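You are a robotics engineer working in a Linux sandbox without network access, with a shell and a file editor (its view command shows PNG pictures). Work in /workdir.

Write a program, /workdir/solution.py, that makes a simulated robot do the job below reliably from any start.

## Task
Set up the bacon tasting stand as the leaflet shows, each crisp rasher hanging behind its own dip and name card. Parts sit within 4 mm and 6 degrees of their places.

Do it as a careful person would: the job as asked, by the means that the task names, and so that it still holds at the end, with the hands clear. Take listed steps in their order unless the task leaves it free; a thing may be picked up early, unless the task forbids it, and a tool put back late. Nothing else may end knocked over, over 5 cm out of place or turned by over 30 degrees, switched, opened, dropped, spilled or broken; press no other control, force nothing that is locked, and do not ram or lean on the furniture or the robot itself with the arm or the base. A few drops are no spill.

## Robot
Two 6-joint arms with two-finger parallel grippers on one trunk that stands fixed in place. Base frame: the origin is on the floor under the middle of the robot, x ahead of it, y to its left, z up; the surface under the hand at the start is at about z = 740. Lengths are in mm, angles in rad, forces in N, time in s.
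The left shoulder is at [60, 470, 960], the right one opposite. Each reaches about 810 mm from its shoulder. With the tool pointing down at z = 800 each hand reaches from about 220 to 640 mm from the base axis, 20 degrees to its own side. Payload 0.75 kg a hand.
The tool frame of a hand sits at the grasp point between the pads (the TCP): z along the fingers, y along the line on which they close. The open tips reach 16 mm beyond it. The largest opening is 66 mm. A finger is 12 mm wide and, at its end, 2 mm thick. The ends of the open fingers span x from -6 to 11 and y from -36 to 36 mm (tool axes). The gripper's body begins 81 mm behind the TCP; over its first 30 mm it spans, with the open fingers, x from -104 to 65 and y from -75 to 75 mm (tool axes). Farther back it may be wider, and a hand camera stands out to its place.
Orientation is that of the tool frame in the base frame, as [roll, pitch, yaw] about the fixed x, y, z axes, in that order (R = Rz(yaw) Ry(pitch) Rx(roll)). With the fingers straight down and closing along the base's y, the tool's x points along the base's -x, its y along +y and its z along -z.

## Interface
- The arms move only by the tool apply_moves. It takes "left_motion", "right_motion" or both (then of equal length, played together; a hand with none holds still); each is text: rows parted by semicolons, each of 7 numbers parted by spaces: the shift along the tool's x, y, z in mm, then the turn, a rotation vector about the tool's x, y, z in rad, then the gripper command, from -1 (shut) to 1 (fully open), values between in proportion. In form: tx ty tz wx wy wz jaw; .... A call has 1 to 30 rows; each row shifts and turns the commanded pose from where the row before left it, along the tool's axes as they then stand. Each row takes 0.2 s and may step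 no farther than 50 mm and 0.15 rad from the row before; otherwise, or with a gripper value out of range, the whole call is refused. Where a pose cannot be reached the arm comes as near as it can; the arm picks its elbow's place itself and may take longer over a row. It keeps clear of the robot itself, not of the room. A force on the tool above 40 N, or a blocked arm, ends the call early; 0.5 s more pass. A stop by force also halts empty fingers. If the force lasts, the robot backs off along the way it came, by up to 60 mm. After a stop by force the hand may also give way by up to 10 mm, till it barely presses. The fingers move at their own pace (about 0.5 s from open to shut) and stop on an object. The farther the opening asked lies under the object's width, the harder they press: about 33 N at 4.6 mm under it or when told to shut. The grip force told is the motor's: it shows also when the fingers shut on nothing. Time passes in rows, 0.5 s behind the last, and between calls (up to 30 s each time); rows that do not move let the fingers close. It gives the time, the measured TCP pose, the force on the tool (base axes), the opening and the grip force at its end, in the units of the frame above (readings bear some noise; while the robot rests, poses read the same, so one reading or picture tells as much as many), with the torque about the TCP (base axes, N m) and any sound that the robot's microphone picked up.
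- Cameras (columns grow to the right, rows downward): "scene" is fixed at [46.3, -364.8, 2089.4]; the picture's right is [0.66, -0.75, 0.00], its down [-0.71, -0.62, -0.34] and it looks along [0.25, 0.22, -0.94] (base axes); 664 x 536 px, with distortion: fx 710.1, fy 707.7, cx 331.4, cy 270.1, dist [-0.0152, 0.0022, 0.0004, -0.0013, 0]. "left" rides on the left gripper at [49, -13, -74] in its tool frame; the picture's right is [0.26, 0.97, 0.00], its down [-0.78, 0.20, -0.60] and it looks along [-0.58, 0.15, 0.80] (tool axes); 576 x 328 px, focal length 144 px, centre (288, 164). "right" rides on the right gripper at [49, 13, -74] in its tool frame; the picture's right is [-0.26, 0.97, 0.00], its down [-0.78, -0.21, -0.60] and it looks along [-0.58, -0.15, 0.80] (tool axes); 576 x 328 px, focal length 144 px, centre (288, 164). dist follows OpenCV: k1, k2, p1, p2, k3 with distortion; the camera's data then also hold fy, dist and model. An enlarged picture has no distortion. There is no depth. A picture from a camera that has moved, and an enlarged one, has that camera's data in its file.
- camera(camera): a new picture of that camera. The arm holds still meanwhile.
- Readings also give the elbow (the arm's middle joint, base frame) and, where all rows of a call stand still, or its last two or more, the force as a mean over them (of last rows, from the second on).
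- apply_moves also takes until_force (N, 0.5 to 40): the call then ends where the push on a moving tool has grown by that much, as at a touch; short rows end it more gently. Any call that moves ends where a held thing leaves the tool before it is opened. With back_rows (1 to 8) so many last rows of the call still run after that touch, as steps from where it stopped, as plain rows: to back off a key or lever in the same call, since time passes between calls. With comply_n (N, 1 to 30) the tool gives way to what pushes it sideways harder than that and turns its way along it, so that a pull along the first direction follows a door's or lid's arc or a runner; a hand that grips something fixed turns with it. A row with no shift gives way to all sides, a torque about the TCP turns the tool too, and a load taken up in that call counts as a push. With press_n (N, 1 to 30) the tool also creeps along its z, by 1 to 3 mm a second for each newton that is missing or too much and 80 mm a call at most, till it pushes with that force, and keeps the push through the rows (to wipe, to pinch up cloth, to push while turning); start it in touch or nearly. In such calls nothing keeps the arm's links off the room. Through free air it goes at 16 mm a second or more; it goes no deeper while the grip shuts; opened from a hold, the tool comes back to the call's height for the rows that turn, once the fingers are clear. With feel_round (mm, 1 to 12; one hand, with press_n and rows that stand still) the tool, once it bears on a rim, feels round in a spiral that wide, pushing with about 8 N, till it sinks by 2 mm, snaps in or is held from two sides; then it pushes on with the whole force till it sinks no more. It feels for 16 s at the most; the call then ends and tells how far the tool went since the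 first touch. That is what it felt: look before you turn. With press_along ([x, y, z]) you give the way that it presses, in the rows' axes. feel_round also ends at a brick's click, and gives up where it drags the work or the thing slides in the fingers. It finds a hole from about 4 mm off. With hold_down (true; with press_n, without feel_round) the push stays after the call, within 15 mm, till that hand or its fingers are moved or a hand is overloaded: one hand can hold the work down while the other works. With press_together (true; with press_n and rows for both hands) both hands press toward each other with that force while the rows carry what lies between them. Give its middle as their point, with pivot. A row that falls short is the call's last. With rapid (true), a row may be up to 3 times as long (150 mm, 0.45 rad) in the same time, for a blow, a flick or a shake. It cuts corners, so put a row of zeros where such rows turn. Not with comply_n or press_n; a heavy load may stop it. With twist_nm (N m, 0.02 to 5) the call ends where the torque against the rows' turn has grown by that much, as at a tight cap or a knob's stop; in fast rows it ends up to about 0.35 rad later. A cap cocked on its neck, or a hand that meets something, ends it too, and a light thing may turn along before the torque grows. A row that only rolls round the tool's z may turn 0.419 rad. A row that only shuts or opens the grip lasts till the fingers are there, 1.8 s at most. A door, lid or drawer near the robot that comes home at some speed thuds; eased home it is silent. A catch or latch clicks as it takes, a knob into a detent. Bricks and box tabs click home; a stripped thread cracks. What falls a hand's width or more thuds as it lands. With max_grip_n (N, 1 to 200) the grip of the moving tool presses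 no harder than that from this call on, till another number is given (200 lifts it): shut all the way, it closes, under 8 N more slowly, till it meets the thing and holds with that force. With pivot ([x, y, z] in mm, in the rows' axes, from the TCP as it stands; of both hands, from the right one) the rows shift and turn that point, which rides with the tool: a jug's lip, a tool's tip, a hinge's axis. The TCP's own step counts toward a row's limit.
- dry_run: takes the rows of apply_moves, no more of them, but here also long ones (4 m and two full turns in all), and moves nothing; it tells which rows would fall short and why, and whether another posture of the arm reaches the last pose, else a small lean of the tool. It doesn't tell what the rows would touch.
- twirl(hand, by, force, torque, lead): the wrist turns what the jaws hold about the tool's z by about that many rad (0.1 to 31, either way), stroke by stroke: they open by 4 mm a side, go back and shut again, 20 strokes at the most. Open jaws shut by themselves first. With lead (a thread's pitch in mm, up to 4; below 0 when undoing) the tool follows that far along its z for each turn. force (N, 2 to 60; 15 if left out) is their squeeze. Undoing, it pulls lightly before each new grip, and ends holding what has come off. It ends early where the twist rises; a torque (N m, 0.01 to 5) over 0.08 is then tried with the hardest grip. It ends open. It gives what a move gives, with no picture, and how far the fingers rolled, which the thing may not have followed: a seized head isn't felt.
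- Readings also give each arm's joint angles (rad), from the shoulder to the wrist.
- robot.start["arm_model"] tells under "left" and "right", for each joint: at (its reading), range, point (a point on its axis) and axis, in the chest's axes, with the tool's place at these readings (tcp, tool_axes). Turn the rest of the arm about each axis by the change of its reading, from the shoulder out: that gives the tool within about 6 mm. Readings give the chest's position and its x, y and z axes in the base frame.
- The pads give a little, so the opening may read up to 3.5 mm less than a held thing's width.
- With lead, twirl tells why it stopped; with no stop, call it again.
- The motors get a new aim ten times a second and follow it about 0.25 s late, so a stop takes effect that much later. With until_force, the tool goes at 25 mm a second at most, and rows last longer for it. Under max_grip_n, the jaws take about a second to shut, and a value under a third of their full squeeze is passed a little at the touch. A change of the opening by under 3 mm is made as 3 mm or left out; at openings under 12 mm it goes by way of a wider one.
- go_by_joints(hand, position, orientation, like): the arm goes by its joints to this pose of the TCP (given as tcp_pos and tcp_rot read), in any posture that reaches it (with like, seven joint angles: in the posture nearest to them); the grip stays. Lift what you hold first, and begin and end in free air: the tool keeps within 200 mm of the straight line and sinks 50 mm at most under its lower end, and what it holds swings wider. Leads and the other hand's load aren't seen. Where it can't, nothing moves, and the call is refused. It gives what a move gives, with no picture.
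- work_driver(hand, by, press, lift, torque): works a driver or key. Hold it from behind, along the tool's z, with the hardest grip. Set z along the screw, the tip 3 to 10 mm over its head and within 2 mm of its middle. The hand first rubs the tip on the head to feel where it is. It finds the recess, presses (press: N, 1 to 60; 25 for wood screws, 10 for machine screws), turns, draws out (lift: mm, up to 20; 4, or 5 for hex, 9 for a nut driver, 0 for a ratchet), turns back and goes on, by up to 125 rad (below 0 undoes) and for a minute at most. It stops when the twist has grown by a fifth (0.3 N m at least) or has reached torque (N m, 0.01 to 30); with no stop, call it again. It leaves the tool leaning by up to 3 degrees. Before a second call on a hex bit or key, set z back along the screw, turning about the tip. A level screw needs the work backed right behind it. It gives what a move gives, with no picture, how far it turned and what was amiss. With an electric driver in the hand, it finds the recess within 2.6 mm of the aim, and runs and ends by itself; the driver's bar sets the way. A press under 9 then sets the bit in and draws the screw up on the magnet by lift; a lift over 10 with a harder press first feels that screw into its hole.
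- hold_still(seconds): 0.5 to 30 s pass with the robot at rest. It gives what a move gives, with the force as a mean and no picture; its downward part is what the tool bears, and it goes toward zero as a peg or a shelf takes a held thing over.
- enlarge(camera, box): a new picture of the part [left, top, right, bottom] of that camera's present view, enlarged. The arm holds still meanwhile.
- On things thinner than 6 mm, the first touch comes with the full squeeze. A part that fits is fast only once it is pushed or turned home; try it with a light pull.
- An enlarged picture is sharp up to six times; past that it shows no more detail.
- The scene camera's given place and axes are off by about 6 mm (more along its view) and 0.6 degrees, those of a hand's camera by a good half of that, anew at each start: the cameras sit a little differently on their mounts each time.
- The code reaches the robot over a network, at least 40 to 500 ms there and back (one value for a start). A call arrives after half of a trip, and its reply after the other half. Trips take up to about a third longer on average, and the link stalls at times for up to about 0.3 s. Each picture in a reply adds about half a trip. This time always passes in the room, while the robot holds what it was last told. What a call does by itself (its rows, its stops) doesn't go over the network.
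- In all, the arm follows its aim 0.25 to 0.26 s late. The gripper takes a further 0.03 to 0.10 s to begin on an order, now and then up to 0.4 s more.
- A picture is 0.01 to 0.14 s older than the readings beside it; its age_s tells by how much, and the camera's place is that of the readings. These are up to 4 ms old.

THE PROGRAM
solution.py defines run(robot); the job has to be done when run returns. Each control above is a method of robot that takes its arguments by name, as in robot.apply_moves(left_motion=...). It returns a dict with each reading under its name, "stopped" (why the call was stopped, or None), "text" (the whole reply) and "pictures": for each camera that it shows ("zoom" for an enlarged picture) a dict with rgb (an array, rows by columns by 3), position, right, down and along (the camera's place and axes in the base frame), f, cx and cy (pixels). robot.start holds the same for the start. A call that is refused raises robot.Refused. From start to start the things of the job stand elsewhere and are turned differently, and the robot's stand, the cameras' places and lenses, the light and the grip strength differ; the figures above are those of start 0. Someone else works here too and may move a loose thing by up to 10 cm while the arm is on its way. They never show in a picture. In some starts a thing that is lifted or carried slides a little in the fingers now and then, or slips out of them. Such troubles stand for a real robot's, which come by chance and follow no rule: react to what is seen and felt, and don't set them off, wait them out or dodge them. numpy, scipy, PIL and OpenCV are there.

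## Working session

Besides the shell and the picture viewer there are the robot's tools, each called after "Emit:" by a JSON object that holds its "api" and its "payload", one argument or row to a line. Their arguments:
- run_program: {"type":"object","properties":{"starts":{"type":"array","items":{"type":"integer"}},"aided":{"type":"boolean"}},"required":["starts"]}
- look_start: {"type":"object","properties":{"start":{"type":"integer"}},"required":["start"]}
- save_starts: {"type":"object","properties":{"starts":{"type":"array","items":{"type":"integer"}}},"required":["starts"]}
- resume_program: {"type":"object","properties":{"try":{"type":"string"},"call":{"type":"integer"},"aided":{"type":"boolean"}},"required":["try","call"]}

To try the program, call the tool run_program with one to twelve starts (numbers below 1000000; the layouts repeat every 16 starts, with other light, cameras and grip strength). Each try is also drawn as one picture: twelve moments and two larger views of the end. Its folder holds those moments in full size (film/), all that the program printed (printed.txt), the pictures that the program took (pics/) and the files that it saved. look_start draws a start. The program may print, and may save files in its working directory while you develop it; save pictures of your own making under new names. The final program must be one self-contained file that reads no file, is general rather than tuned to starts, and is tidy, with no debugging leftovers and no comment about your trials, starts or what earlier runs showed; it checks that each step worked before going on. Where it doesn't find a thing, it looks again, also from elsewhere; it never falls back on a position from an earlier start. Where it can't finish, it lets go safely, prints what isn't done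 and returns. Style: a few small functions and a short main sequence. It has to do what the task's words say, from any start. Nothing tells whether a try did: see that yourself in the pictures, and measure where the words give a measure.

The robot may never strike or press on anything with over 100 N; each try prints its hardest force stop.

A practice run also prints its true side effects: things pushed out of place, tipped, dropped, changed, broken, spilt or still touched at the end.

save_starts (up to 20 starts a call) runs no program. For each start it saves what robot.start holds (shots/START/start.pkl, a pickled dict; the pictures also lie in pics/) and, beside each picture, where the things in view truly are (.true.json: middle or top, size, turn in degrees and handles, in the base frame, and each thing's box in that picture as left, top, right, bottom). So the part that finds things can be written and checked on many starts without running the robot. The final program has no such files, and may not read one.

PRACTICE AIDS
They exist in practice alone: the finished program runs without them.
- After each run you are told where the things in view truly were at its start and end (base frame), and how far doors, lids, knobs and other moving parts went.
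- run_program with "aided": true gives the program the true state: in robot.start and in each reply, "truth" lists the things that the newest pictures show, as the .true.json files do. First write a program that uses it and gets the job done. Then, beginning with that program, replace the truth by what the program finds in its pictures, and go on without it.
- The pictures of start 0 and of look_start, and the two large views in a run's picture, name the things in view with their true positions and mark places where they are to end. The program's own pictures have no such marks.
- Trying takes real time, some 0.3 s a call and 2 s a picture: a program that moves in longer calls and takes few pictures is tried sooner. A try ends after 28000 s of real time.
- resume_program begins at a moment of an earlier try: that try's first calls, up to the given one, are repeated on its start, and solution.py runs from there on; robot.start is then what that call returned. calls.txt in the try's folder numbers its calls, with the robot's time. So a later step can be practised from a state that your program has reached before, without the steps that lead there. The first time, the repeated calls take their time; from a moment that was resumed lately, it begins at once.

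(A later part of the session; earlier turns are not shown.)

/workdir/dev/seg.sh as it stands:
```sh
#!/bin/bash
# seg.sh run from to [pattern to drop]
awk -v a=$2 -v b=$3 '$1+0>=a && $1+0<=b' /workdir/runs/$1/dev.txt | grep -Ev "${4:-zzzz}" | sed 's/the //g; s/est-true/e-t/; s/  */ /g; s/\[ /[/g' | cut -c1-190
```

```bash
cd /workdir && cat src/c_vision.py src/d_arm.py
```

```text
# ---------------------------------------------------------------- seeing

def sample(image, pixels, how=cv2.INTER_LINEAR, border=cv2.BORDER_REPLICATE):
    return cv2.remap(image, pixels.astype(np.float32), None, how, borderMode=border)


def strength(steps, colour):
    """How far colour steps go the expected way; their size where any way will do."""
    size = np.sqrt(np.einsum('...i,...i', steps, steps))
    return np.where(colour.any(-1), np.einsum('...i,...i', steps, colour), 0.7 * size)


class View:
    """A picture, its camera's pose, and the hands and other bodies that may stand in the way."""

    def __init__(self, picture, T, hands=(), bodies=()):
        self.T, self.f, self.centre = T, picture['f'], np.array([picture['cx'], picture['cy']]) - 0.5
        self.rgb = cv2.GaussianBlur(picture['rgb'].astype(np.float32), (0, 0), 0.8)
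        self.hands, self.bodies = [*hands], Bodies([*hands, *bodies])

    def pixels(self, points):
        local = (points - self.T[:3, 3]) @ self.T[:3, :3]
        return local[..., :2] / np.maximum(local[..., 2:], 1) * self.f + self.centre

    def pixel_size(self, points):
        return np.maximum((points - self.T[:3, 3]) @ self.T[:3, 2], 1) / self.f

    def shows(self, points, owner=None):
        pixels, eye = self.pixels(points), self.T[:3, 3]
        seen = ((pixels > 3) & (pixels < np.array(self.rgb.shape[1::-1]) - 4)).all(1)
        if self.bodies.owners and seen.any():
            (planes, starts), rays = self.bodies.packed[1], points[seen] - eye
            slope = rays @ planes[:, :3].T
            crossing = (0.7 - planes[:, :3] @ eye - planes[:, 3]) / np.where(slope == 0, 1e-9, slope)
            enters = np.maximum.reduceat(np.where(slope < 0, crossing, 0), starts, 1)
            leaves = np.minimum.reduceat(np.where(slope >= 0, crossing, 9), starts, 1)
            hidden = (enters < leaves) & ((1 - enters) * norm(rays, axis=1, keepdims=True) > 4)
            seen[seen] = ~hidden[:, [other is not owner for other in self.bodies.owners]].any(1)
        return seen

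    def edges(self, thing, T):
        """The thing's edges that this view should show if it stood at T."""
        edges = thing.kind.seen_from(self.T[:3, 3], T)
        if thing.kind is CARD and thing.label:
            edges[:, 9:] = CARD_HUES[thing.label]
        return edges[self.shows(carry(T, edges[:, :3]), thing)]

    def normals(self, edges, T):
        """Where the edges lie in the picture, and the direction across them to the inside."""
        pixels, ahead, inside = (self.pixels(carry(T, edges[:, :3] + 0.05 * d)) for d in (0, edges[:, 3:6], edges[:, 6:9]))
        across = (ahead - pixels)[:, ::-1] * [-1, 1]
        across *= np.sign(np.sum(across * (inside - pixels), 1, keepdims=True))
        return pixels, across / (norm(across, axis=1, keepdims=True) + 1e-12)

    def match(self, edges, T, reach):
        """For each edge the best colour step within reach (px): its pixel, its normal, and if there is one."""
        pixels, across = self.normals(edges, T)
        offsets = spread(reach + 2, 0.5)
        profile = sample(self.rgb, pixels[:, None] + across[:, None] * offsets[:, None], cv2.INTER_CUBIC)
        steps = strength((profile[:, 2:] - profile[:, :-2]) / (profile.mean(1, keepdims=True) + 15), edges[:, None, 9:])
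        before, here, after, offsets = steps[:, :-2], steps[:, 1:-1], steps[:, 2:], offsets[2:-2]
        merit = ((here > before) & (here >= after)) * np.minimum(here, 0.3) * np.exp(-0.5 * (offsets / reach) ** 2)
        best = np.arange(len(edges)), merit.argmax(1)
        shift = offsets[best[1]] + 0.25 * (before - after)[best] / np.minimum((before + after - 2 * here)[best], -1e-9)
        found = merit[best] > 0.035
        return pixels + across * np.where(found, shift, 0)[:, None], across, found

    def tint(self, thing, T):
        """How red and how green the thing is, measured by the table's brightness and less any white gloss."""
        points = carry(T, thing.kind.core)
        seen = self.shows(points, thing)
        table = np.percentile(self.rgb[::8, ::8], 75, axis=(0, 1))
        light = (sample(self.rgb, self.pixels(points[seen] if seen.any() else points)[None])[0] / table) ** 2.2
        return np.sqrt(np.median(light - light.min(1, keepdims=True), 0))[:2]


def search(view, kind, poses, shifts, blur):
    """Tries each pose with each shift; gives each pose at its best shift, best first."""
    results, slopes = [], {}
    for T in poses:
        edges = kind.seen_from(view.T[:3, 3], T)
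        edges = edges[np.linspace(0, len(edges) - 1, 64).astype(int)]
        points = carry(T, edges[:, :3])
        sigma = 1.5 ** round(np.log(np.clip(blur / np.median(view.pixel_size(points)), 1, 25)) / np.log(1.5))
        if sigma not in slopes:
            shade = cv2.GaussianBlur(np.log(view.rgb + 15), (0, 0), sigma)
            slopes[sigma] = [cv2.Sobel(shade, -1, i, 1 - i, scale=sigma * 0.31) for i in (1, 0)]
        across, pixels = view.normals(edges, T)[1].astype(np.float32), view.pixels(points + shifts[:, None])
        steps = sum(sample(slopes[sigma][i], pixels, border=cv2.BORDER_CONSTANT) * across[:, i:i + 1] for i in (0, 1))
        merit = np.tanh(strength(steps, edges[:, 9:].astype(np.float32)) / 0.1).sum(1)
        results.append((merit.max(), at(*shifts[merit.argmax()]) @ T))
    return [T for _, T in sorted(results, key=lambda result: -result[0])]


def nearby(view, kind, T, reach):
    """The likeliest pose within reach of T, at the same height."""
    blur = 1 + reach / 25
    yaws = spread(min(reach / kind.radius, .5), 2.5 * blur / kind.radius) if kind.period else [0]
    steps = spread(reach, 1.5 * blur)
    return search(view, kind, [T @ at(yaw=yaw) for yaw in yaws], grid(steps, steps, [0]), blur)[0]


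def scan(view, kind, surface, spans, others, count):
    """Likely poses anywhere within these spans of a surface's x and y, clear of the other bodies."""
    blur, tile, picks, corners = kind.sketch[0], 220 if kind.period else 60, [], kind.solids[0].corners
    step, steps = 2.5 * blur / kind.radius, spread(tile / 2 + blur, 2 * blur)
    yaws = spread(.9, step) - np.pi / 2 if kind.name == LEAFLET.name else np.arange(0, max(kind.period * DEG, step), step)
    tiles = grid(*[np.arange(low + tile / 2, high, tile) for low, high in spans])
    for T in search(view, kind, [surface @ at(x, y, 0, yaw) for x, y in tiles for yaw in yaws], grid(steps, steps, [0]), blur):
        fresh = all(abs(carry(T, corners) - carry(U, corners)).max() > 16 + 4 * blur for U in picks)
        if fresh and Bodies(Thing(kind).bodies(T)).gap(others) > -12:
            picks.append(T)
            if len(picks) == count:
                break
    return picks


@dataclass
class Fit:
    share: float                 # of the edges that agree
    T: np.ndarray
    certainty: np.ndarray        # the information matrix of a twist of the pose


def fit(views, thing, T, doubt, reach, about=None):
    """Fits a pose to the edges found within reach (mm). It is good to doubt beforehand:
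    turns in degrees, then shifts, on its own axes or those of about."""
    about = T if about is None else about
    rest, doubt, x = inv(about) @ T, np.multiply(doubt, [DEG] * 3 + [1] * 3), np.zeros(6)
    for span in reach * np.array([1, .7, .45, .3, .15, 0, 0]):
        seen = []
        for view in views:
            edges = view.edges(thing, T)
            if len(edges) > 3:
                size = np.median(view.pixel_size(carry(T, edges[:, :3])))
                grain = np.hypot(0.4, 0.15 / size)
                radius = np.clip(span / size, 1.5 + 2 * grain, 30)
                seen.append((view, carry(rest, edges[:, :3]), *view.match(edges, T, radius), grain, radius / 4))
        if not seen:
            return Fit(0.0, T, np.zeros((6, 6)))

        def errors(x):
            U = about @ twist(x)
            return np.concatenate([np.sum((view.pixels(carry(U, p)) - m) * n, 1) for view, p, m, n, *_ in seen])
        found, grain, scale, count = np.hstack([np.broadcast_arrays(*s[4:], s[4].sum()) for s in seen])
        error = errors(x)
        jacobian = np.stack([errors(x + d) - error for d in np.eye(6) * 1e-5], 1) / 1e-5
        for _ in range(3):
            weighted = jacobian.T * found / (1 + (error / scale) ** 2) / (grain ** 2 * np.maximum(1, count / 25))
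            x = x - np.linalg.solve(weighted @ jacobian + np.diag(doubt ** -2.0), weighted @ error + x / doubt ** 2)
            error = errors(x)
        T = about @ twist(x) @ rest
    return Fit(np.sum(found * (abs(error) < 2.5 * grain)) / (len(found) + 5), T, weighted @ jacobian)


def best_of(fits):
    return max(fits, key=lambda found: found.share)


# ---------------------------------------------------------------- the arms

DOWN, TIP = np.diag([-1.0, 1.0, -1.0]), np.array([2.0, 0, 16])
LOWER = np.array([-2.9, -1.6, 0.5, -2.2, 0.27, -2.85])
UPPER = np.array([2.9, 1.17, 2.85, 2.2, 2.1, 2.85])
SAG = np.array([[0, -17, 0, 0, 0, 0], [0, -6.5, -9, 0, 0, 0], [0, -1.5, -2.5, 0, -5.5, 0]]) * 1e-3
PLAY = np.array([3, 6, 6, 2, 4.5, 3]) * 1e-3
FINGER = Solid([(TIP[0] + s * half, y, z) for half, ys, z in ((5.3, (0, 2.5), 16), (24, (4, 33), -50)) for s in (-1, 1) for y in ys])
KNUCKLE = box((-26, 4, -85), (30, 42, -46))
HAND_BODY = [box((-44, -78, -132), (32, 78, -79)), box((-107, -31, -138), (0, 31, -78)),
             box((0, -30, -112), (67, 30, -64)), box((-48, -48, -250), (48, 48, -130))]
FOREARM_BODY = box((-45, -45, -FOREARM), (45, 45, 0))
GRIPPER = Thing(Kind('gripper', finger_edges, []))


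def matrix_of(picture):
    axes = np.stack([picture['right'], picture['down'], picture['along']], 1)
    return pose(Rotation.from_matrix(axes).as_matrix(), picture['position'])


def sag(q):
    """How far each joint's command must lead it to bear the upper arm, the forearm and the hand."""
    return np.sin(q[1] + np.array([0.2, q[2], q[2] + q[4]])) @ SAG


def line(A, B, step=20.0):
    """The poses on the straight way from A to B."""
    shift, spin = B[:3, 3] - A[:3, 3], rotvec(A[:3, :3].T @ B[:3, :3])
    n = int(max(norm(shift) / step, norm(spin) / 0.12)) + 1
    return [pose(A[:3, :3] @ turn(spin * t), A[:3, 3] + shift * t) for t in np.arange(1, n + 1) / n]


def path(poses, step):
    return [T for A, B in zip(poses, poses[1:]) for T in line(A, B, step)]


def fingers(T, gap):
    mirrors = [T @ np.diag([1, s, 1, 1]) @ at(0, gap / 2) for s in (-1, 1)]
    return [(GRIPPER, U, solid) for U in mirrors for solid in (FINGER, KNUCKLE)]


def enlarge(robot, camera, view, points):
    """A picture of that part of a camera's whole view which holds the points."""
    size = np.array(view.rgb.shape[1::-1])
    pixels = np.clip(view.pixels(points), 0, size)
    span = size * np.clip(np.max((np.ptp(pixels, axis=0) + 12) / size), 1 / 6, 1)
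    corner = np.clip((pixels.min(0) + pixels.max(0) - span) / 2, 0, size - span)
    return robot.enlarge(camera=camera, box=[int(v) for v in (*corner, *corner + span)])['pictures']['zoom']


class Arm:
    """One arm. It corrects for the errors of its footing and its joints' zeros, for the drift of its command,
    and for how far each joint trails that: by a sag, plus a play whose sign is that of the joint's last motion."""

    def __init__(self, robot, side):
        self.robot, self.side, self.sign = robot, side, 1 if side == 'left' else -1
        self.shoulder = np.array([60.0, 470 * self.sign, 960])
        self.footing, self.zeros, self.play = at(*self.shoulder), np.zeros(6), PLAY
        self.opening, self.load, self.held, self.origin = 66.0, None, None, None
        self.read(robot.start)
        self.command, self.lens = self.q + 0.9 * sag(self.q), robot.start['pictures'][side]
        self.mount = self.given_mount = inv(self.tool) @ matrix_of(self.lens)
        self.parked = self.unpolar([self.sign * np.pi / 2, 300, 120, 0, 0, 0])

    def read(self, reply):
        """Takes in a reply. The coarse joint readings are refined by the finer pose reading."""
        told = pose(Rotation.from_euler('xyz', reply[self.side + '_tcp_rot']).as_matrix(), reply[self.side + '_tcp_pos'] - self.shoulder)
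        coarse = np.delete(reply[self.side + '_joint angles'], 2) * np.where([1, 0, 0, 1, 0, 1], -self.sign, 1)
        self.gap = reply[self.side + '_finger_gap']
        self.note(least_squares(lambda q: np.r_[(q - coarse) / 6e-4, untwist(inv(told) @ forward(q)) / np.repeat([1e-3, .08], 3)],
                                coarse, max_nfev=3).x)

    def note(self, q):
        self.q = q
        if self.load:
            self.load.T = self.tool @ self.held

    @property
    def tool(self):
        return self.footing @ forward(self.q + self.zeros)

    def angles_at(self, T):
        """What the joints read when the tool is truly at this pose."""
        return inverse(inv(self.footing) @ T) - self.zeros

    def strain(self, T):
        """How far (rad) the joints lie beyond their comfortable range at this pose; below 0 within it."""
        q = self.angles_at(T)
        return max((LOWER - q).max(), (q - UPPER).max())

    def within_reach(self, T):
        """The pose, drawn towards the shoulder as far as need be."""
        wrist = T[:3, 3] - HAND * T[:3, 2] - self.shoulder
        excess = max(0, 1 - np.sqrt(max(585 ** 2 - wrist[2] ** 2, 0)) / norm(wrist[:2]))
        return at(*-excess * wrist[:2]) @ T

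    def bodies(self, T, gap):
        q = self.angles_at(T)
        forearm = pose(rz(q[0]) @ ry(q[1] + q[2]), T[:3, 3] - HAND * T[:3, 2])
        return fingers(T, gap) + [(GRIPPER, T, solid) for solid in HAND_BODY] + [(GRIPPER, forearm, FOREARM_BODY)]

    def rows_to(self, q):
        """The rows that take the command to these joint angles."""
        poses = [forward(self.command)] + line(forward(self.command), forward(q), 45)
        self.command = q
        return [' '.join('%.6f' % v for v in (*np.roll(untwist(inv(A) @ B), 3), self.opening / 33 - 1)) for A, B in zip(poses, poses[1:])]

    def send(self, rows, **options):
        for i in range(0, len(rows), 30):
            reply = self.robot.apply_moves(**{self.side + '_motion': ';'.join(rows[i:i + 30])}, **options)
            self.read(reply)
            if reply['stopped']:
                self.command = self.q
                if self.load and 'left the tool' in reply['stopped']:
                    self.load.lost, self.load = True, None
                raise Trouble('the %s arm was stopped: %s' % (self.side, reply['stopped']))

    def follow(self, poses, learn=True):
        """Moves through the poses and then slackens, so that friction holds the joints still."""
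        rows, last, way = [], self.q, np.zeros(6)
        for q in map(self.angles_at, poses):
            moving = abs(q - last) > 1e-3
            way, last = np.where(moving, np.sign(q - last), way), np.where(moving, q, last)
            slack, lead = q + sag(q), way * (self.play + np.eye(6)[1] * 0.4 * abs(sag(q)))
            rows += self.rows_to(slack + lead)
        for share in np.linspace(1, 0, 4):
            rows += self.rows_to(slack + share * lead)
        self.aim, self.way = slack + lead, way
        self.send(rows)
        short = np.clip(q - self.q, -0.012, 0.012) * abs(way) * learn
        self.command, self.play = self.command - 0.35 * short, self.play + 0.05 * way * short

    def move(self, T, step=12.0, learn=True):
        self.follow(line(self.tool, T, step), learn)

    def miss(self, T, point=TIP):
        """How far a point that rides with the tool lies from where pose T would put it."""
        return carry(self.tool, point) - carry(T, point)

    def settle(self, T, within, point=TIP):
        for _ in range(4):
            if norm(self.miss(T, point) * [1, 1, .6]) < within:
                return
            self.move(T, 4)

    def grip(self, opening, force=200):
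        self.opening = opening
        self.send(self.rows_to(self.command) * 4, max_grip_n=force)

    def polar(self, T):
        """A pose as swing, radius and height about the shoulder, heading from the swing, and lean."""
        x, y, z = T[:3, 3] - self.shoulder
        swing, upright = np.arctan2(y, x), T[:3, :3] @ DOWN
        heading = np.arctan2(upright[1, 0] - upright[0, 1], upright[0, 0] + upright[1, 1])
        return np.r_[swing, np.hypot(x, y), z, wrap(heading - swing), rotvec(rz(-heading) @ upright)[:2]]

    def unpolar(self, p):
        return pose(rz(p[0] + p[3]) @ turn([*p[4:], 0]) @ DOWN, self.shoulder + rz(p[0]) @ [p[1], 0, p[2]])

    def arc(self, A, B, step, bulge):
        """The poses on the way round the shoulder from A to B, eased at both ends and bowed outwards by the bulge."""
        a, b = self.polar(A), self.polar(B)
        t = np.linspace(0, 1, int((np.max(abs(b - a) * [max(a[1], b[1]), 1, 1, 280, 280, 280]) + abs(bulge)) / step) + 3)
        return [self.within_reach(self.unpolar(a + (b - a) * s + bulge * np.sin(np.pi * s) * np.eye(6)[1]))
                for s in t - np.sin(2 * np.pi * t) / 16]

    def snap(self, points=None):
        """A picture from the hand's camera, enlarged about the points; it also renews the joint readings."""
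        if points is None:
            picture = self.robot.camera(camera=self.side)['pictures'][self.side]
        else:
            picture = enlarge(self.robot, self.side, View(self.lens, self.tool @ self.mount), points)
        self.note(inverse(at(*-self.shoulder) @ matrix_of(picture) @ inv(self.given_mount)))
        return picture
```

```bash
cd /workdir && cat src/e_world.py src/f_travel.py
```

```text
# ---------------------------------------------------------------- the table and what is on it

TABLE_TOP = [('table', np.eye(4), box((100, -1200, 0), (1400, 1200, TABLE)))]
TRUNK = [('trunk', np.eye(4), box((-120, -600, 780), (181, 600, 843)))]
RAIL_Z = SOCKET_Z + SHOULDER
HANGING_Z, ALOFT = RAIL_Z + 14, (RAIL, RASHER)


class World:
    def __init__(self, robot):
        self.robot, self.arms = robot, [Arm(robot, 'left'), Arm(robot, 'right')]
        self.scene_lens = robot.start['pictures']['scene']
        self.scene_pose = matrix_of(self.scene_lens)
        self.fixtures = [Thing(kind) for kind in (STAND, LEAFLET, HOLDER, BLOCK, RACK)]
        self.stand, self.leaflet, holder, block, rack = self.fixtures
        self.rail = Thing(RAIL, goal=at(0, SOCKET_Y, RAIL_Z))
        cups, cards, rashers = ([Thing(kind, flavour, at(x, y, z)) for flavour, x in COLUMNS.items()] for kind, y, z in
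                                ((CUP, WELL_Y, WELL_Z), (CARD, SLOT_Y, BOARD), (RASHER, SOCKET_Y, HANGING_Z)))
        self.posts = posts = [Thing(POST, label, at(x, SOCKET_Y, SOCKET_Z)) for label, x in zip(('first', 'second'), SOCKETS)]
        self.steps = [cups, cards, posts, [self.rail], rashers]
        self.joined = {RAIL: posts + rashers, RASHER: [self.rail]}
        self.parts = sum(self.steps, [])
        self.things = self.fixtures + self.parts
        self.stores = {CARD: [(holder, at(0, y, 12)) for y in HOLDER_SLOTS], POST: [(block, at(x, 0, 4)) for x in (-27, 27)],
                       RASHER: [(rack, at(x, 0, 116)) for x in (-93, -31, 31, 93)]}
        for step in (cards, posts, rashers):
            for part, seat in zip(step, self.stores[step[0].kind]):
                self.rest(part, *seat)
                part.lost = step is not posts

    def bodies(self, *but):
        return TRUNK + [body for thing in self.things if thing.known and thing not in but for body in thing.bodies()]

    def obstacles(self, *but):
        return Bodies(self.bodies(*but) + TABLE_TOP)

    def front(self):
        """How near the robot the table surely reaches, going by what stands on it."""
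        standing = [thing for thing in self.things if thing.known and not thing.support]
        return min((carry(thing.T, thing.kind.corners)[:, 0].min() for thing in standing), default=0)

    def neighbours(self, part, support):
        """What a part must keep clear of as it leaves a seat on this support."""
        return Bodies(self.bodies(part, support, *self.joined.get(part.kind, [])))

    def riders(self, thing):
        """The parts that a thing bears, each with its pose on it."""
        return [(part, inv(thing.T) @ part.T) for part in self.parts if part.support is thing]

    def shift(self, thing, T):
        """Gives a thing a new pose; what it bears goes along."""
        for part, seat in self.riders(thing):
            self.shift(part, T @ seat)
        thing.T = T

    def rest(self, thing, support, seat):
        """Notes that a thing is in this seat."""
        thing.support, thing.seat, thing.lost = support, seat if support else levelled(seat), False
        self.shift(thing, thing.home)

    def free_seats(self, kind):
        """The places that are made for this kind of part and hold none, each as (support, seat)."""
        ready = kind is not RASHER or self.is_placed(self.rail)
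        parts = [part for part in self.parts if part.kind is kind]
        seats = [(self.stand, part.goal) for part in parts if ready] + self.stores.get(kind, [])
        seats += [(part.support, part.seat) for part in parts if part.lost and part.support is self.stand]
        return [(support, seat) for support, seat in seats if support.known and not any(
            part.known and norm((part.T - support.T @ seat)[:3, 3]) < 20 for part in parts)]

    def offset(self, part):
        """The part's pose as seen from its place."""
        return inv(self.stand.T @ part.goal) @ part.T

    def is_seated(self, part):
        """Whether a part is in its place on the stand, even if it leans or hangs somewhat askew."""
        off = self.offset(part)
        square = lean_of(off) < 10 * DEG and (not part.kind.period or abs(np.sin(yaw_of(off))) < 5 * DEG)
        near = norm(off[:2, 3]) < (10 if part.kind in ALOFT else 3.5) and abs(off[2, 3]) < 3
        return part.known and part.support is self.stand and square and near

    def is_placed(self, part, within=np.inf):
        off = self.offset(part)
        return self.is_seated(part) and lean_of(off) < 4.5 * DEG and (part.kind not in ALOFT or norm(off[:2, 3]) < within)

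    def look(self, arm, points=None):
        picture = arm.snap(points)
        return View(picture, arm.tool @ arm.mount, fingers(arm.tool, arm.gap), self.bodies())

    def zoom(self, points):
        """The scene camera's view, enlarged about the points."""
        return View(enlarge(self.robot, 'scene', View(self.scene_lens, self.scene_pose), points), self.scene_pose, bodies=self.bodies())

    def overview(self):
        """The scene camera's view, put together from four enlarged quarters."""
        height, width = self.scene_lens['rgb'].shape[:2]
        rgb, first = np.zeros((2 * height, 2 * width, 3), np.uint8), None
        for x, y in grid((0, width), (0, height)).astype(int).tolist():
            tile = self.robot.enlarge(camera='scene', box=[x // 2, y // 2, (x + width) // 2, (y + height) // 2])['pictures']['zoom']
            first = first or tile
            s = first['f'] / tile['f']
            shift = [first[c] - .5 - s * (tile[c] - .5) - corner for c, corner in (('cx', x), ('cy', y))]
            rgb[y:y + height, x:x + width] = cv2.warpAffine(tile['rgb'], np.c_[s * np.eye(2), shift], (width, height),
                                                            flags=cv2.INTER_CUBIC, borderMode=cv2.BORDER_REPLICATE)
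        return View(dict(first, rgb=rgb), self.scene_pose, bodies=self.bodies())


def discord(view, thing, T):
    """How far the colour at pose T is from that of the thing's flavour."""
    if not thing.kind.palette:
        return 0.0
    seen, due = view.tint(thing, T), np.array(thing.kind.palette[thing.label])
    return norm(seen - due * np.clip(seen @ due / (due @ due), *thing.kind.sheen))


def in_view(view, thing):
    return len(view.edges(thing, thing.home)) > 0.4 * len(thing.kind.seen_from(view.T[:3, 3], thing.home))


def recheck(world, view, thing):
    """Renews the pose of a thing on the table if its place is in view; it is lost if it is not there."""
    if in_view(view, thing):
        found = fit([view], thing, thing.home, RESTING, 4)
        if found.share > 0.5 and norm((found.T - thing.home)[:2, 3]) < 6 and discord(view, thing, found.T) < 0.35:
            world.rest(thing, None, found.T)
        else:
            thing.lost = True


def appraise(world, view, thing, T):
    """Fits a thing on the table and then what it bears; the share is for them all."""
    riders = world.riders(thing)
    view.bodies = Bodies(view.hands + world.bodies() + [body for part, seat in riders for body in part.bodies(T @ seat)])
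    found = fit([view], thing, T, RESTING, 4)
    borne = [fit([view], Thing(part.kind), found.T @ seat, ASTRAY, 3).share for part, seat in riders]
    return replace(found, share=(2 * found.share + np.mean(borne or found.share)) / 3)


def candidates(world, view, first, count):
    """Where a thing like this one may be, as (fit, support, seat): in a seat for it, on the table or, if a cup, on the board."""
    kind, loose = first.kind, []
    seated = [(fit([view], Thing(kind), support.T @ seat, ASTRAY, 3), support, seat) for support, seat in world.free_seats(kind)]
    surfaces = [(None, TABLE, (190, 850), (-720, 500))] * bool(kind.sketch) + [(world.stand, BOARD, (-150, 150), (-90, 90))] * (kind is CUP)
    for support, level, *spans in surfaces:
        frame = support.T if support else np.eye(4)
        for T in scan(view, kind.sketched(world.riders(first)), frame @ at(z=level), spans, Bodies(world.bodies()), count):
            found = appraise(world, view, first, nearby(view, kind.sketched(), T, 5 * kind.sketch[0]))
            loose.append((found, support, levelled(inv(frame) @ found.T, level)))
    return seated + sorted(loose, key=lambda candidate: -candidate[0].share)


def unlikeness(view, thing, found, support, seat):
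    """How badly a candidate suits a thing, by its edges, its colour and its support; 9 if not at all."""
    if thing.support and support is not thing.support and not thing.kind.sketch:
        return 9
    if thing.kind is CARD:
        found = fit([view], thing, support.T @ seat, ASTRAY, 3)
    off = discord(view, thing, found.T)
    return off - 0.6 * found.share + 0.1 * (support is not thing.support) if off < 0.35 else 9


def spot(world, view, things):
    """Looks in a view for lost things of one kind."""
    view.bodies, kind, finds = Bodies(view.hands + world.bodies()), things[0].kind, []
    for found, *place in candidates(world, view, things[0], 6 + 2 * len(things)):
        if found.share > (kind.proof + 0.07 if kind.sketch else 0.35) and all(norm((found.T - find[0].T)[:2, 3]) > 20 for find in finds):
            finds.append((found, *place))
    costs = np.array([[unlikeness(view, thing, *find) for find in finds] for thing in things])
    for i, j in zip(*linear_sum_assignment(np.minimum(costs, 0.2))):
        if costs[i, j] < 0.2:
            world.rest(things[i], *finds[j][1:])


def survey(world, view, things):
    """Checks that what stood on the table is still there, and looks for what is lost."""
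    for thing in things:
        if thing.known and not thing.support:
            recheck(world, view, thing)
    for kind in dict.fromkeys(thing.kind for thing in things):
        wanted = [thing for thing in things if thing.kind is kind and thing.lost]
        if wanted:
            spot(world, view, wanted)


# ---------------------------------------------------------------- getting about

CRUISE = TABLE + 240


def raised(arm, T, z):
    return arm.within_reach(at(0, 0, z - T[2, 3]) @ T) if z > T[2, 3] else T


def room(arm, T, obstacles):
    """The gap between the obstacles and the arm, with what it holds, at tool pose T."""
    return Bodies(arm.bodies(T, max(arm.opening, arm.gap)) + (arm.load.bodies(T @ arm.held) if arm.load else [])).gap(obstacles)


def beside(world, arm, T, shifts, towards=None):
    """The pose moved sideways by the first of these shifts that is in reach and clear, or by the one towards a thing."""
    poses = [arm.within_reach(T @ at(0, -arm.sign * shift)) for shift in shifts]
    poses.sort(key=lambda U: norm((U - towards.T)[:2, 3]) if towards else 0)
    return next((U for U in poses if arm.strain(U) < 0.05 and room(arm, U, world.obstacles(arm.load)) > 6), T)


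def climb(arm, arc, obstacles, step):
    """The poses of an arc, lifted no more than it takes to pass the obstacles; an empty hand keeps above all parts."""
    ends = [(T, room(arm, T, obstacles)) for T in (arc[0], arc[-1])]

    @functools.cache
    def tight(i, z):
        T = raised(arm, arc[i], z)
        margin = min(22, *(0.7 * gap + norm((T - end)[:3, 3]) / 3 for end, gap in ends))
        return arm.strain(T) > 0.12 or room(arm, T, obstacles) < margin
    places, heights = np.arange(len(arc)), np.array([max(T[2, 3], 0 if arm.load else CRUISE) for T in arc])
    while heights.max() < 1160:
        lifts = 12 * np.array(list(map(tight, places, heights)))
        if not lifts.any():
            return [raised(arm, T, z) for T, z in zip(arc, heights)]
        heights = np.max(heights + lifts - 2 * step * abs(places[:, None] - places), 1)
    return None


def route(world, arm, goal):
    """A safe way to a pose. A load is carried gently, over the table, and round tall things rather than over them."""
    step, bulges = (16, (0, 60, -60, 120, -120)) if arm.load else (28, [0])
    obstacles, start = world.obstacles(arm.load), arm.tool
    ways = [way for bulge in bulges if (way := climb(arm, arm.arc(start, goal, step, bulge), obstacles, step))]
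    if not ways:
        raise Trouble('the %s arm has no free way' % arm.side)
    low, edge = min(start[2, 3], goal[2, 3]) - 30, world.front() + 10
    way = min(ways, key=lambda way: sum((T[2, 3] - low + 100 * (T[0, 3] < edge)) ** 2 for T in way))
    return line(start, way[0], step) + path(way, 1.5 * step) + line(way[-1], goal, step)


def park(world, arm):
    if norm((arm.tool - arm.parked)[:3, 3]) > 60:
        arm.follow(route(world, arm, arm.parked))


def travel(world, arm, goal):
    for other in world.arms:
        if other is not arm:
            park(world, other)
    arm.follow(route(world, arm, goal))


def stand_back(world):
    for arm in world.arms:
        park(world, arm)


def clear_view(world):
    stand_back(world)
    return world.overview()


def look_round(world, things):
    """Surveys with the scene camera, and with the hands' cameras while something is missing."""
    survey(world, clear_view(world), things)
    for swing, arm in itertools.product((0.1, 0.5, 0.9), world.arms):
        if not all(thing.known for thing in things):
            travel(world, arm, arm.unpolar([-arm.sign * swing, 330, 70, 0, 0, -0.3]))
            survey(world, world.look(arm), [thing for thing in things if not thing.known])


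# ---------------------------------------------------------------- calibration

LOOSE = (5, 5, 5, 30, 30, 30)
STAND_HALVES = [grid((0, x), (-95, 95), (0, 36)) for x in (-200, 200)]


def viewpoints(world, arm, count=8):
    """Poses from which the hand's camera sees the stand well, as unlike one another as can be; the highest first."""
    swing, obstacles, good = arm.polar(world.stand.T)[0], world.obstacles(), []
    view, rim = View(arm.lens, arm.mount, fingers(np.eye(4), 66)), carry(world.stand.T, STAND_FACE[:, :3])
    for p in np.random.default_rng(0).uniform([swing - .5, 260, -100, -1.4, -.5, -.7], [swing + .5, 680, 40, 1.4, .5, .3], (1500, 6)):
        T = arm.unpolar(p)
        if arm.strain(T) < -0.1:
            good.append((view.shows(carry(inv(T), rim)).mean() / norm((T @ arm.mount - world.stand.T)[:3, 3]) ** 1.5, T, arm.angles_at(T)))
    good = [found for found in sorted(good, key=lambda found: -found[0])[:len(good) // 3] if Bodies(arm.bodies(found[1], 66)).gap(obstacles) > 40]
    picks = sorted(good, key=lambda found: -found[1][2, 3])[:1]
    while 0 < len(picks) < count:
        picks.append(max(good, key=lambda found: min(norm(found[2] - pick[2]) for pick in picks)))
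    return [T for _, T, _ in picks]


def lock_on(view, stand):
    """The stand's pose in a view from a camera that may be aimed some degrees amiss."""
    found = fit([view], stand, stand.T, LOOSE, 8)
    if found.share < 0.8:
        poses = [view.T @ pose(turn(aim)) @ inv(view.T) @ stand.T for aim in grid(*[spread(6, 3) * DEG] * 3)]
        likely = search(view, STAND, poses, grid(spread(32, 4), spread(32, 4), [0]), 3)[:6]
        found = best_of([found] + [fit([view], stand, T, LOOSE, 10) for T in likely])
    return found.T


def sighting(views, thing, T, predict):
    """The weighted misfit of predict(x), a thing's pose from the camera, to what the views show; none if they show little."""
    hand = thing is GRIPPER
    found = fit(views, thing, T, (1, 1, 1, 5, 5, 5) if hand else LOOSE, 1.5 if hand else 4)
    doubt = inv(found.certainty + 1e-6 * np.eye(6)) + np.diag(np.repeat([.5 * DEG, .2] if hand else [.1 * DEG, .4], 3)) ** 2
    back, weight = inv(found.T) @ views[0].T, inv(np.linalg.cholesky(doubt))
    return [lambda x: weight @ untwist(back @ predict(x))] * int(found.share > (0.8 if hand else 0.6))


class Calibration:
    """Fits the stand's pose and the errors of the cameras and arms to looks at the stand and the fingers."""
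    DOUBT = np.r_[.02, 15, 15, [.01] * 3, 6, 6, 10, np.tile(np.repeat([.03, .03, .006, 4, .007, 2.5], 3), 2)]

    def __init__(self, world, scene):
        self.world, self.scene, self.rough, self.x = world, scene, levelled(world.stand.T), 0 * self.DOUBT
        self.misfits = sighting([scene], world.stand, world.stand.T, lambda x: inv(scene.T @ twist(x[3:9])) @ self.stand(x))

    def stand(self, x):
        return self.rough @ at(x[1], x[2], 0, x[0])

    def build(self, arm, x):
        """An arm's joint zeros, camera mount and footing."""
        zeros, mount, footing = x[9:].reshape(2, 3, 6)[self.world.arms.index(arm)]
        return zeros, arm.given_mount @ twist(mount), at(*arm.shoulder) @ twist(footing)

    def see_fingers(self, arm):
        view = self.world.look(arm, carry(arm.tool, grid((-20, 20), (-55, 55), (-20, 20))))
        T = search(view, GRIPPER.kind, [arm.tool], grid(*[spread(12, 1.3)] * 3), 1)[0]
        return self.take_in(sighting([view], GRIPPER, T, lambda x: inv(self.build(arm, x)[1])))

    def see_stand(self, arm):
        T = lock_on(self.world.look(arm), self.world.stand)
        views, q = [self.world.look(arm, carry(T, half)) for half in STAND_HALVES], arm.q

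        def predict(x):
            zeros, mount, footing = self.build(arm, x)
            return inv(footing @ forward(q + zeros) @ mount) @ self.stand(x)
        return self.take_in(sighting(views, self.world.stand, T, predict))

    def take_in(self, misfits, loss='soft_l1', rounds=4):
        self.misfits += misfits
        self.x = least_squares(lambda x: np.concatenate([x / self.DOUBT] + [misfit(x) for misfit in self.misfits]), self.x,
                               x_scale=self.DOUBT, loss=loss, f_scale=2, max_nfev=rounds).x
        self.world.rest(self.world.stand, None, self.stand(self.x))
        self.world.scene_pose = self.scene.T @ twist(self.x[3:9])
        for arm in self.world.arms:
            arm.zeros, arm.mount, arm.footing = self.build(arm, self.x)
        return len(misfits)


def calibrate(world):
    calibration = Calibration(world, clear_view(world))
    for arm in world.arms:
        fingers_seen, stands_seen = calibration.see_fingers(arm), 0
        for T in viewpoints(world, arm):
            travel(world, arm, T)
            fingers_seen += fingers_seen < 2 and calibration.see_fingers(arm)
            stands_seen += calibration.see_stand(arm)
        if stands_seen < 4:
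            raise Trouble('the %s camera does not find the stand' % arm.side)
    calibration.take_in([], 'cauchy', 20)
    for thing in world.things[1:]:
        if not thing.support:
            thing.seat = levelled(world.scene_pose @ inv(calibration.scene.T) @ thing.T)
            world.shift(thing, thing.seat)
```

```bash
cd /workdir && cat src/g_plan.py; cd dev; ./seg.sh 034_start24 736 900 | cut -c1-200 | head -80
```

```text
# ---------------------------------------------------------------- planning

@dataclass
class Stance:
    """How an arm stands to a seat when it takes a part from it or puts one in."""
    arm: Arm
    support: Thing               # None for the table
    seat: np.ndarray             # on the support
    posture: np.ndarray          # the part's turn and lean in the seat
    grasp: np.ndarray            # the tool's pose on the part
    way: np.ndarray              # the direction in which the part comes out
    corner: float                # the x of the corner that goes in first, or 0
    cost: float = 0

    @property
    def place(self):
        return self.support.T @ self.seat if self.support else self.seat

    @property
    def tool(self):
        return self.place @ self.posture @ self.grasp

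    def above(self, height):
        """The tool's pose at this height on the way out."""
        return at(*self.way * height / self.way[2]) @ self.tool

    def entry(self, depth):
        """The tool's poses that lead the part in, from over the mouth. Corner first, it slides up to its end stop and is then laid level."""
        if not self.corner:
            return [self.above(depth + 4), self.above(max(depth - 9, 0))]
        pivot, side = self.place @ self.posture @ at(self.corner), np.sign(self.corner)
        return [pivot @ pose(ry(side * pitch * DEG), (side * slide, 0, height)) @ inv(pivot) @ self.tool
                for slide, height, pitch in ((-4.5, depth + 4, 9), (-4.5, 1.5, 9), (3.5, 1.5, 9), (2.5, 1, 0))]


def hover(stance, part, extra=0):
    """The pose above the grasp at which the open fingers are clear of the part."""
    return raised(stance.arm, stance.tool, stance.place[2, 3] + part.kind.top + 20 + extra - TIP[2] * stance.tool[2, 2])


def clearance(stance, part, obstacles, neighbours):
    """The least room for the open hand on its way to the seat, and for the part on its way out."""
    T, bodies = stance.tool, stance.arm.bodies
    way_in = [T] + line(T, hover(stance, part), 40)
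    room = min(Bodies(bodies(U, 66 if U is way_in[-1] else part.kind.opening)).gap(obstacles) for U in way_in)
    way_out = [stance.above(part.kind.lift / 2), stance.above(part.kind.lift), stance.entry(part.kind.depth)[1]]
    for U in way_out if room > -1 else ():
        room = min(room, Bodies(bodies(U, part.kind.width)).gap(obstacles), Bodies(part.bodies(U @ inv(stance.grasp))).gap(neighbours))
    return room


def stances(arm, kind, support, seat, grasp, putting):
    """All stances within the arm's reach for one grasp, the easiest first."""
    (x, z, tilt), found = grasp, []
    G, pivot = at(x, 0, z) @ pose(ry(-tilt * DEG) @ DOWN) @ at(*-TIP), at(0, 0, min(z, 0) if putting else z / 3)
    corners = {kind.corner * putting, -kind.corner * putting}
    for yaw, lean, slope, corner in grid(np.arange(0, 360, kind.period or 10) * DEG, kind.leans[putting], kind.slopes, corners):
        stance = Stance(arm, support, seat, at(yaw=yaw) @ pivot @ twist([lean * DEG, 0, 0, 0, 0, 0]) @ inv(pivot), G, None, corner)
        stance.way = (stance.place @ stance.posture)[:3, :3] @ [slope, 0, 1]
        T = stance.tool
        strain = max(map(arm.strain, [T, stance.above(kind.lift)] + stance.entry(kind.depth)[:2 * bool(corner)]))
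        if strain < 0.03:
            effort = np.interp(strain, (-0.25, 0, 0.03), (0, 2, 6)) + abs(arm.polar(T)[3]) / 2
            stance.cost = effort + abs(tilt - kind.grasps[0][2]) / 30 + abs(lean) / 3 - 3 * slope
            found.append(stance)
    return sorted(found, key=lambda stance: stance.cost)


class Planner:
    """Finds the legs, each a (take, put) of stances, that bring a part to a seat."""

    def __init__(self, world, part):
        self.world, self.part, self.obstacles, self.known = world, part, world.obstacles(part), {}

    def stance(self, arm, seat, grasp, putting):
        key = arm, seat[0], seat[1].tobytes(), grasp, putting
            best, neighbours = None, None
            for stance in stances(arm, self.part.kind, *seat, grasp, putting):
                if best and stance.cost > best.cost:
                    break
                neighbours = neighbours or self.world.neighbours(self.part, seat[0])
                room = clearance(stance, self.part, self.obstacles, neighbours)
                stance.cost += max(6 - room, 0) / 4 + 12 * (room < 1.2)
                if room > -1 and not (best and best.cost < stance.cost):
                    best = stance
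            self.known[key] = best

    def leg(self, source, target):
        """The cheapest (cost, take, put) from one seat to another."""
        legs = [(np.inf, None, None)]
        for arm, grasp in itertools.product(self.world.arms, self.part.kind.grasps):
            take = self.stance(arm, source, grasp, False)
            put = take and self.stance(arm, target, grasp, True)
            if put:
                legs.append((2 + take.cost + put.cost, take, put))
        return min(legs, key=lambda leg: leg[0])

    def stations(self):
        """Seats where the part may rest while the other hand comes, the most central first."""
        world, kind = self.world, self.part.kind
        spare = {CUP: [(None, at(x, y, TABLE)) for x, y in grid(np.arange(260, 560, 30), spread(150, 30))]
                 + [(world.stand, at(x, 50, BOARD)) for x in spread(120, 30)],
                 RAIL: [(None, at(x, y, TABLE, np.pi / 2)) for x, y in grid(np.arange(220, 400, 30), spread(100, 50))],
                 RASHER: [(world.stand, at(x, SOCKET_Y, HANGING_Z)) for x in spread(130, 10)]}.get(kind, [])
        found = []
        for support, seat in spare + world.free_seats(kind):
            T = support.T @ seat if support else seat
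            if T[0, 3] > world.front() + 20 and Bodies(self.part.bodies(T)).gap(world.neighbours(self.part, support)) > 10:
                found.append((max(norm(T[:2, 3] - arm.shoulder[:2]) for arm in world.arms), support, seat))
        return [(support, seat) for _, support, seat in sorted(found, key=lambda station: station[0])[:12]]

    def first_leg(self):
        part = self.part
        source, target = (part.support, part.seat), (self.world.stand, part.goal)
        best = self.leg(source, target)
        for station in self.stations() if best[0] > 7 else []:
            onward = self.leg(station, target)[0]
            if onward < best[0]:
                cost, take, put = self.leg(source, station)
                best = min(best, (cost + onward, take, put), key=lambda leg: leg[0])
        if best[1] is None:
            raise Trouble('no hand can bring %s to its place' % part)
        return best[1:]
 736.9 #321 move z 832 miss [-1.1 2.7 3.2] [0.2 -0.2 0.3] strain -0.08
 736.9 #321 PUT maple card right corner -28 tilt 15 lean 0 slope 0.0 cost 2.8 at [619.8 -270.2 760.9] on stand
 742.4 #324 fit maple card 0.78 [-0.4 0.6 -0.1] [-1.4 0.5 -0.7]
 742.4 #324 fit maple card 0.66 [2.1 0.6 -0.7] [-1.4 1.7 -0.5]
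 742.4 #324 hold gap 0.8 e-t [-1.3 -8.5 1.9] yaw 0.3 tilt 1
 742.4 #324 fit stand 0.87 [1.3 2.2 -0.6] [-0.1 0. 0.8]
 742.4 #324 aim e-t [1.3 -5.5 -0.8] yaw -1.0 tilt 0 v026_aim_maple_card
 746.9 #326 move z 824 miss [-1.9 0. -2.1] [-0.1 0.4 0.1] strain -0.11
 748.5 #327 move z 824 miss [-0.8 0.1 -1.7] [-0.1 0.1 -0. ] strain -0.11
 750.1 #328 move z 824 miss [-0.7 0.1 -1.5] [-0.1 0.1 -0. ] strain -0.11
 751.7 #329 move z 824 miss [-1. 0. -0.2] [-0.1 0.1 0.1] strain -0.11
 757.5 #331 move z 805 miss [0.3 0.1 5.3] [0.1 -0.1 0.2] strain -0.11
 757.5 #331 insert True 0 (array([0.3, 0.1, 2.8]), 'gap', 1.1)
 759.1 #332 move z 811 miss [-1.5 -0.5 0.2] [-0.1 0.3 0.1] strain -0.12
 762.6 #334 move z 841 miss [1.5 0.6 1.5] [0.2 -0.5 -0. ] strain -0.18
 764.6 #335 move z 840 miss [0.5 -0.7 -0.4] [-0.2 -0. -0.1] strain -0.32
 764.6 #337 fit stand 0.58 [1.4 2.3 0.1] [-0. -0. 1.]
 764.6 #337 fit maple card 0.89 [0.1 0. -0.2] [0.5 -0. -0.3]
 764.6 #337 inspect maple card v027_inspect_maple_card e-t [-1. -6.6 -0.1] yaw -1.2 tilt 0 off [0.1 0. -0.2] lean 0.5
 773.4 #341 fit card holder 0.70 [1.9 -0.8 -2.2] [0.2 -0.5 -0.2]
 773.4 #341 fit pepper card 0.91 [0.3 -1.7 1.5] [-0.3 0.2 0.3]
 773.4 #341 inspect pepper card v028_inspect_pepper_card e-t [4.9 -2.2 -1.4] yaw 0.0 tilt 0 off [345.6 53.6 -11.5] lean 0.7
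 773.4 #341 TAKE pepper card right corner 0 tilt 40 lean 0 slope 0.0 cost 3.4 at [452.2 127.9 749.2] on card holder cpu 76
 775.9 #342 move z 827 miss [1.2 0.5 -1.1] [-0.1 -0.1 -0.1] strain -0.08
 777.9 #343 move z 795 miss [0. -0.4 1.4] [-0.1 0.1 0.1] strain 0.01
 781.7 #345 move z 819 miss [0.9 0.3 -0.7] [0.1 -0.1 0. ] strain -0.04
 781.7 #345 PUT pepper card right corner 28 tilt 40 lean 0 slope 0.0 cost 3.9 at [596. -191.5 762.1] on stand
 789.8 #349 fit pepper card 0.70 [1.2 -0.5 -0.3] [-0.4 0.3 0. ]
 789.8 #349 fit pepper card 0.71 [1.6 -0.2 -3.9] [-0.4 0.4 0.2]
 789.8 #349 hold gap 0.8 e-t [0. -6. -0.8] yaw -0.6 tilt 0
 789.8 #349 fit stand 0.82 [1.6 3.2 -0.2] [-0. 0. 0.9]
 789.8 #349 aim e-t [1.3 -5.3 -0.2] yaw -0.9 tilt 0 v029_aim_pepper_card
 794.1 #351 move z 829 miss [1.5 -1.1 -0.2] [0. -0.2 -0.1] strain -0.09
 795.7 #352 move z 829 miss [-0.6 -1.7 -0. ] [-0. 0.3 -0. ] strain -0.09
 797.3 #353 move z 829 miss [0.4 0.2 -2.2] [-0. -0. -0.3] strain -0.09
 798.9 #354 move z 829 miss [-2.6 -0.3 -3.1] [-0.1 0.5 -0.1] strain -0.09
 804.6 #356 move z 806 miss [-1.1 3. 2.3] [0.1 -0. 0.1] strain -0.03
 804.6 #356 insert True 0 (array([-1.1, 3. , -0.2]), 'gap', 0.8)
 806.2 #357 move z 808 miss [-0.1 0. -0. ] [-0. -0. -0.] strain -0.03
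 809.8 #359 move z 838 miss [0.1 2.3 0.6] [0.1 -0.3 0.1] strain -0.11
 811.8 #360 move z 838 miss [-1.1 0.9 0.8] [0.1 -0.1 0.2] strain -0.25
 811.8 #362 fit stand 0.23 [0.6 1.3 -1. ] [-0.4 -0.4 -0.6]
 811.8 #362 inspect pepper card v030_inspect_pepper_card e-t [2.9 -8. -0. ] yaw -1.8 tilt 3 off [0. 0. -0.] lean 0.0
 811.8 #362 PRINT stand is not where it was
 824.0 #368 SURVEY v031_survey lost [] 
 844.0 #372 fit card holder 0.82 [-0.4 0.6 -0.1] [0.2 0.2 -0.2]
 844.0 #372 fit chilli card 0.87 [-0.5 0.1 0.3] [0. 0. -0.2]
 844.0 #372 inspect chilli card v032_inspect_chilli_card e-t [3.3 -5.4 0.3] yaw -1.3 tilt 0 off [247.5 9.3 -9.7] lean 0.3
 844.0 #372 TAKE chilli card left corner 0 tilt 0 lean 0 slope 0.0 cost 0.7 at [501.3 123. 751.9] on card holder cpu 84
 846.3 #373 move z 832 miss [0.1 -0. 0.6] [-0. -0.1 0.2] strain -0.27
 848.3 #374 move z 799 miss [-1.3 0.9 -0.5] [0.2 0.3 -0.1] strain -0.23
 849.9 #375 move z 799 miss [0.2 -0.1 0. ] [-0. -0.1 -0.1] strain -0.23
 853.6 #377 move z 823 miss [0. -0.3 -0.8] [-0. 0.1 -0.1] strain -0.26
 853.6 #377 PUT chilli card left corner -28 tilt 0 lean 0 slope 0.0 cost 0.4 at [453.4 125.6 752.1] on card holder
 856.1 #380 fit chilli card 0.94 [0.5 0.1 -0.1] [0.2 0. 0.2]
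 856.1 #380 hold gap 0.8 e-t [3.6 -5.4 0.5] yaw -0.4 tilt 0
 856.1 #380 fit card holder 0.78 [-0.4 0. 0.7] [0.8 0.1 -0.2]
 856.1 #380 aim v033_aim_chilli_card
 860.6 #382 move z 817 miss [-0.5 1.7 -0.8] [0.2 0. 0. ] strain -0.46
 862.2 #383 move z 817 miss [1.2 0.2 -0.2] [-0. -0.2 0.1] strain -0.46
 863.8 #384 move z 817 miss [0.9 0.4 -0.1] [0. -0.1 0.1] strain -0.46
 865.4 #385 move z 817 miss [0.1 -0.1 -0.1] [-0.1 0. 0.1] strain -0.46
 869.4 #386 insert False 0 (array([1.3, -5.9, 11.7]), 'gap', 0.8)
 871.4 #387 move z 824 miss [1.1 -1.2 1. ] [-0.2 -0.3 -0.1] strain -0.41
 873.7 #390 fit chilli card 0.95 [0.1 -0. -0.1] [-0. 1.1 0. ]
 873.7 #390 hold gap 0.8 e-t [3.9 -5.4 0.7] yaw -0.8 tilt 1
 873.7 #390 fit card holder 0.80 [-0.3 -0.2 0.3] [0.5 -0. -0.1]
 873.7 #390 aim v034_aim_chilli_card
 880.6 #392 insert False 1.5 (array([2.5, -3.1, 12.7]), 'gap', 0.8)
 882.4 #393 move z 823 miss [-0.1 -0.5 -0.2] [-0.1 -0.1 -0.1] strain -0.42
 884.8 #396 fit chilli card 0.95 [0.3 -0. -0.2] [-0. 2.5 -0. ]
 884.8 #396 hold gap 0.8 e-t [4. -5.4 0.9] yaw -1.0 tilt 3
 884.8 #396 fit card holder 0.82 [-0.4 -0.3 0.4] [0.6 0.1 -0.1]
 884.8 #396 aim v035_aim_chilli_card
 889.1 #398 move z 817 miss [-0.7 0.2 -0.5] [0.1 0.2 0.1] strain -0.48
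 895.0 #400 move z 797 miss [1.4 0.2 2.5] [-0.2 0. -0.1] strain -0.39
 895.0 #400 insert True -1.5 (array([1.4, -1.3, 0. ]), 'gap', 0.8)
 896.6 #401 move z 799 miss [-0.6 0.1 0.1] [0.1 0.1 -0. ] strain -0.39
```

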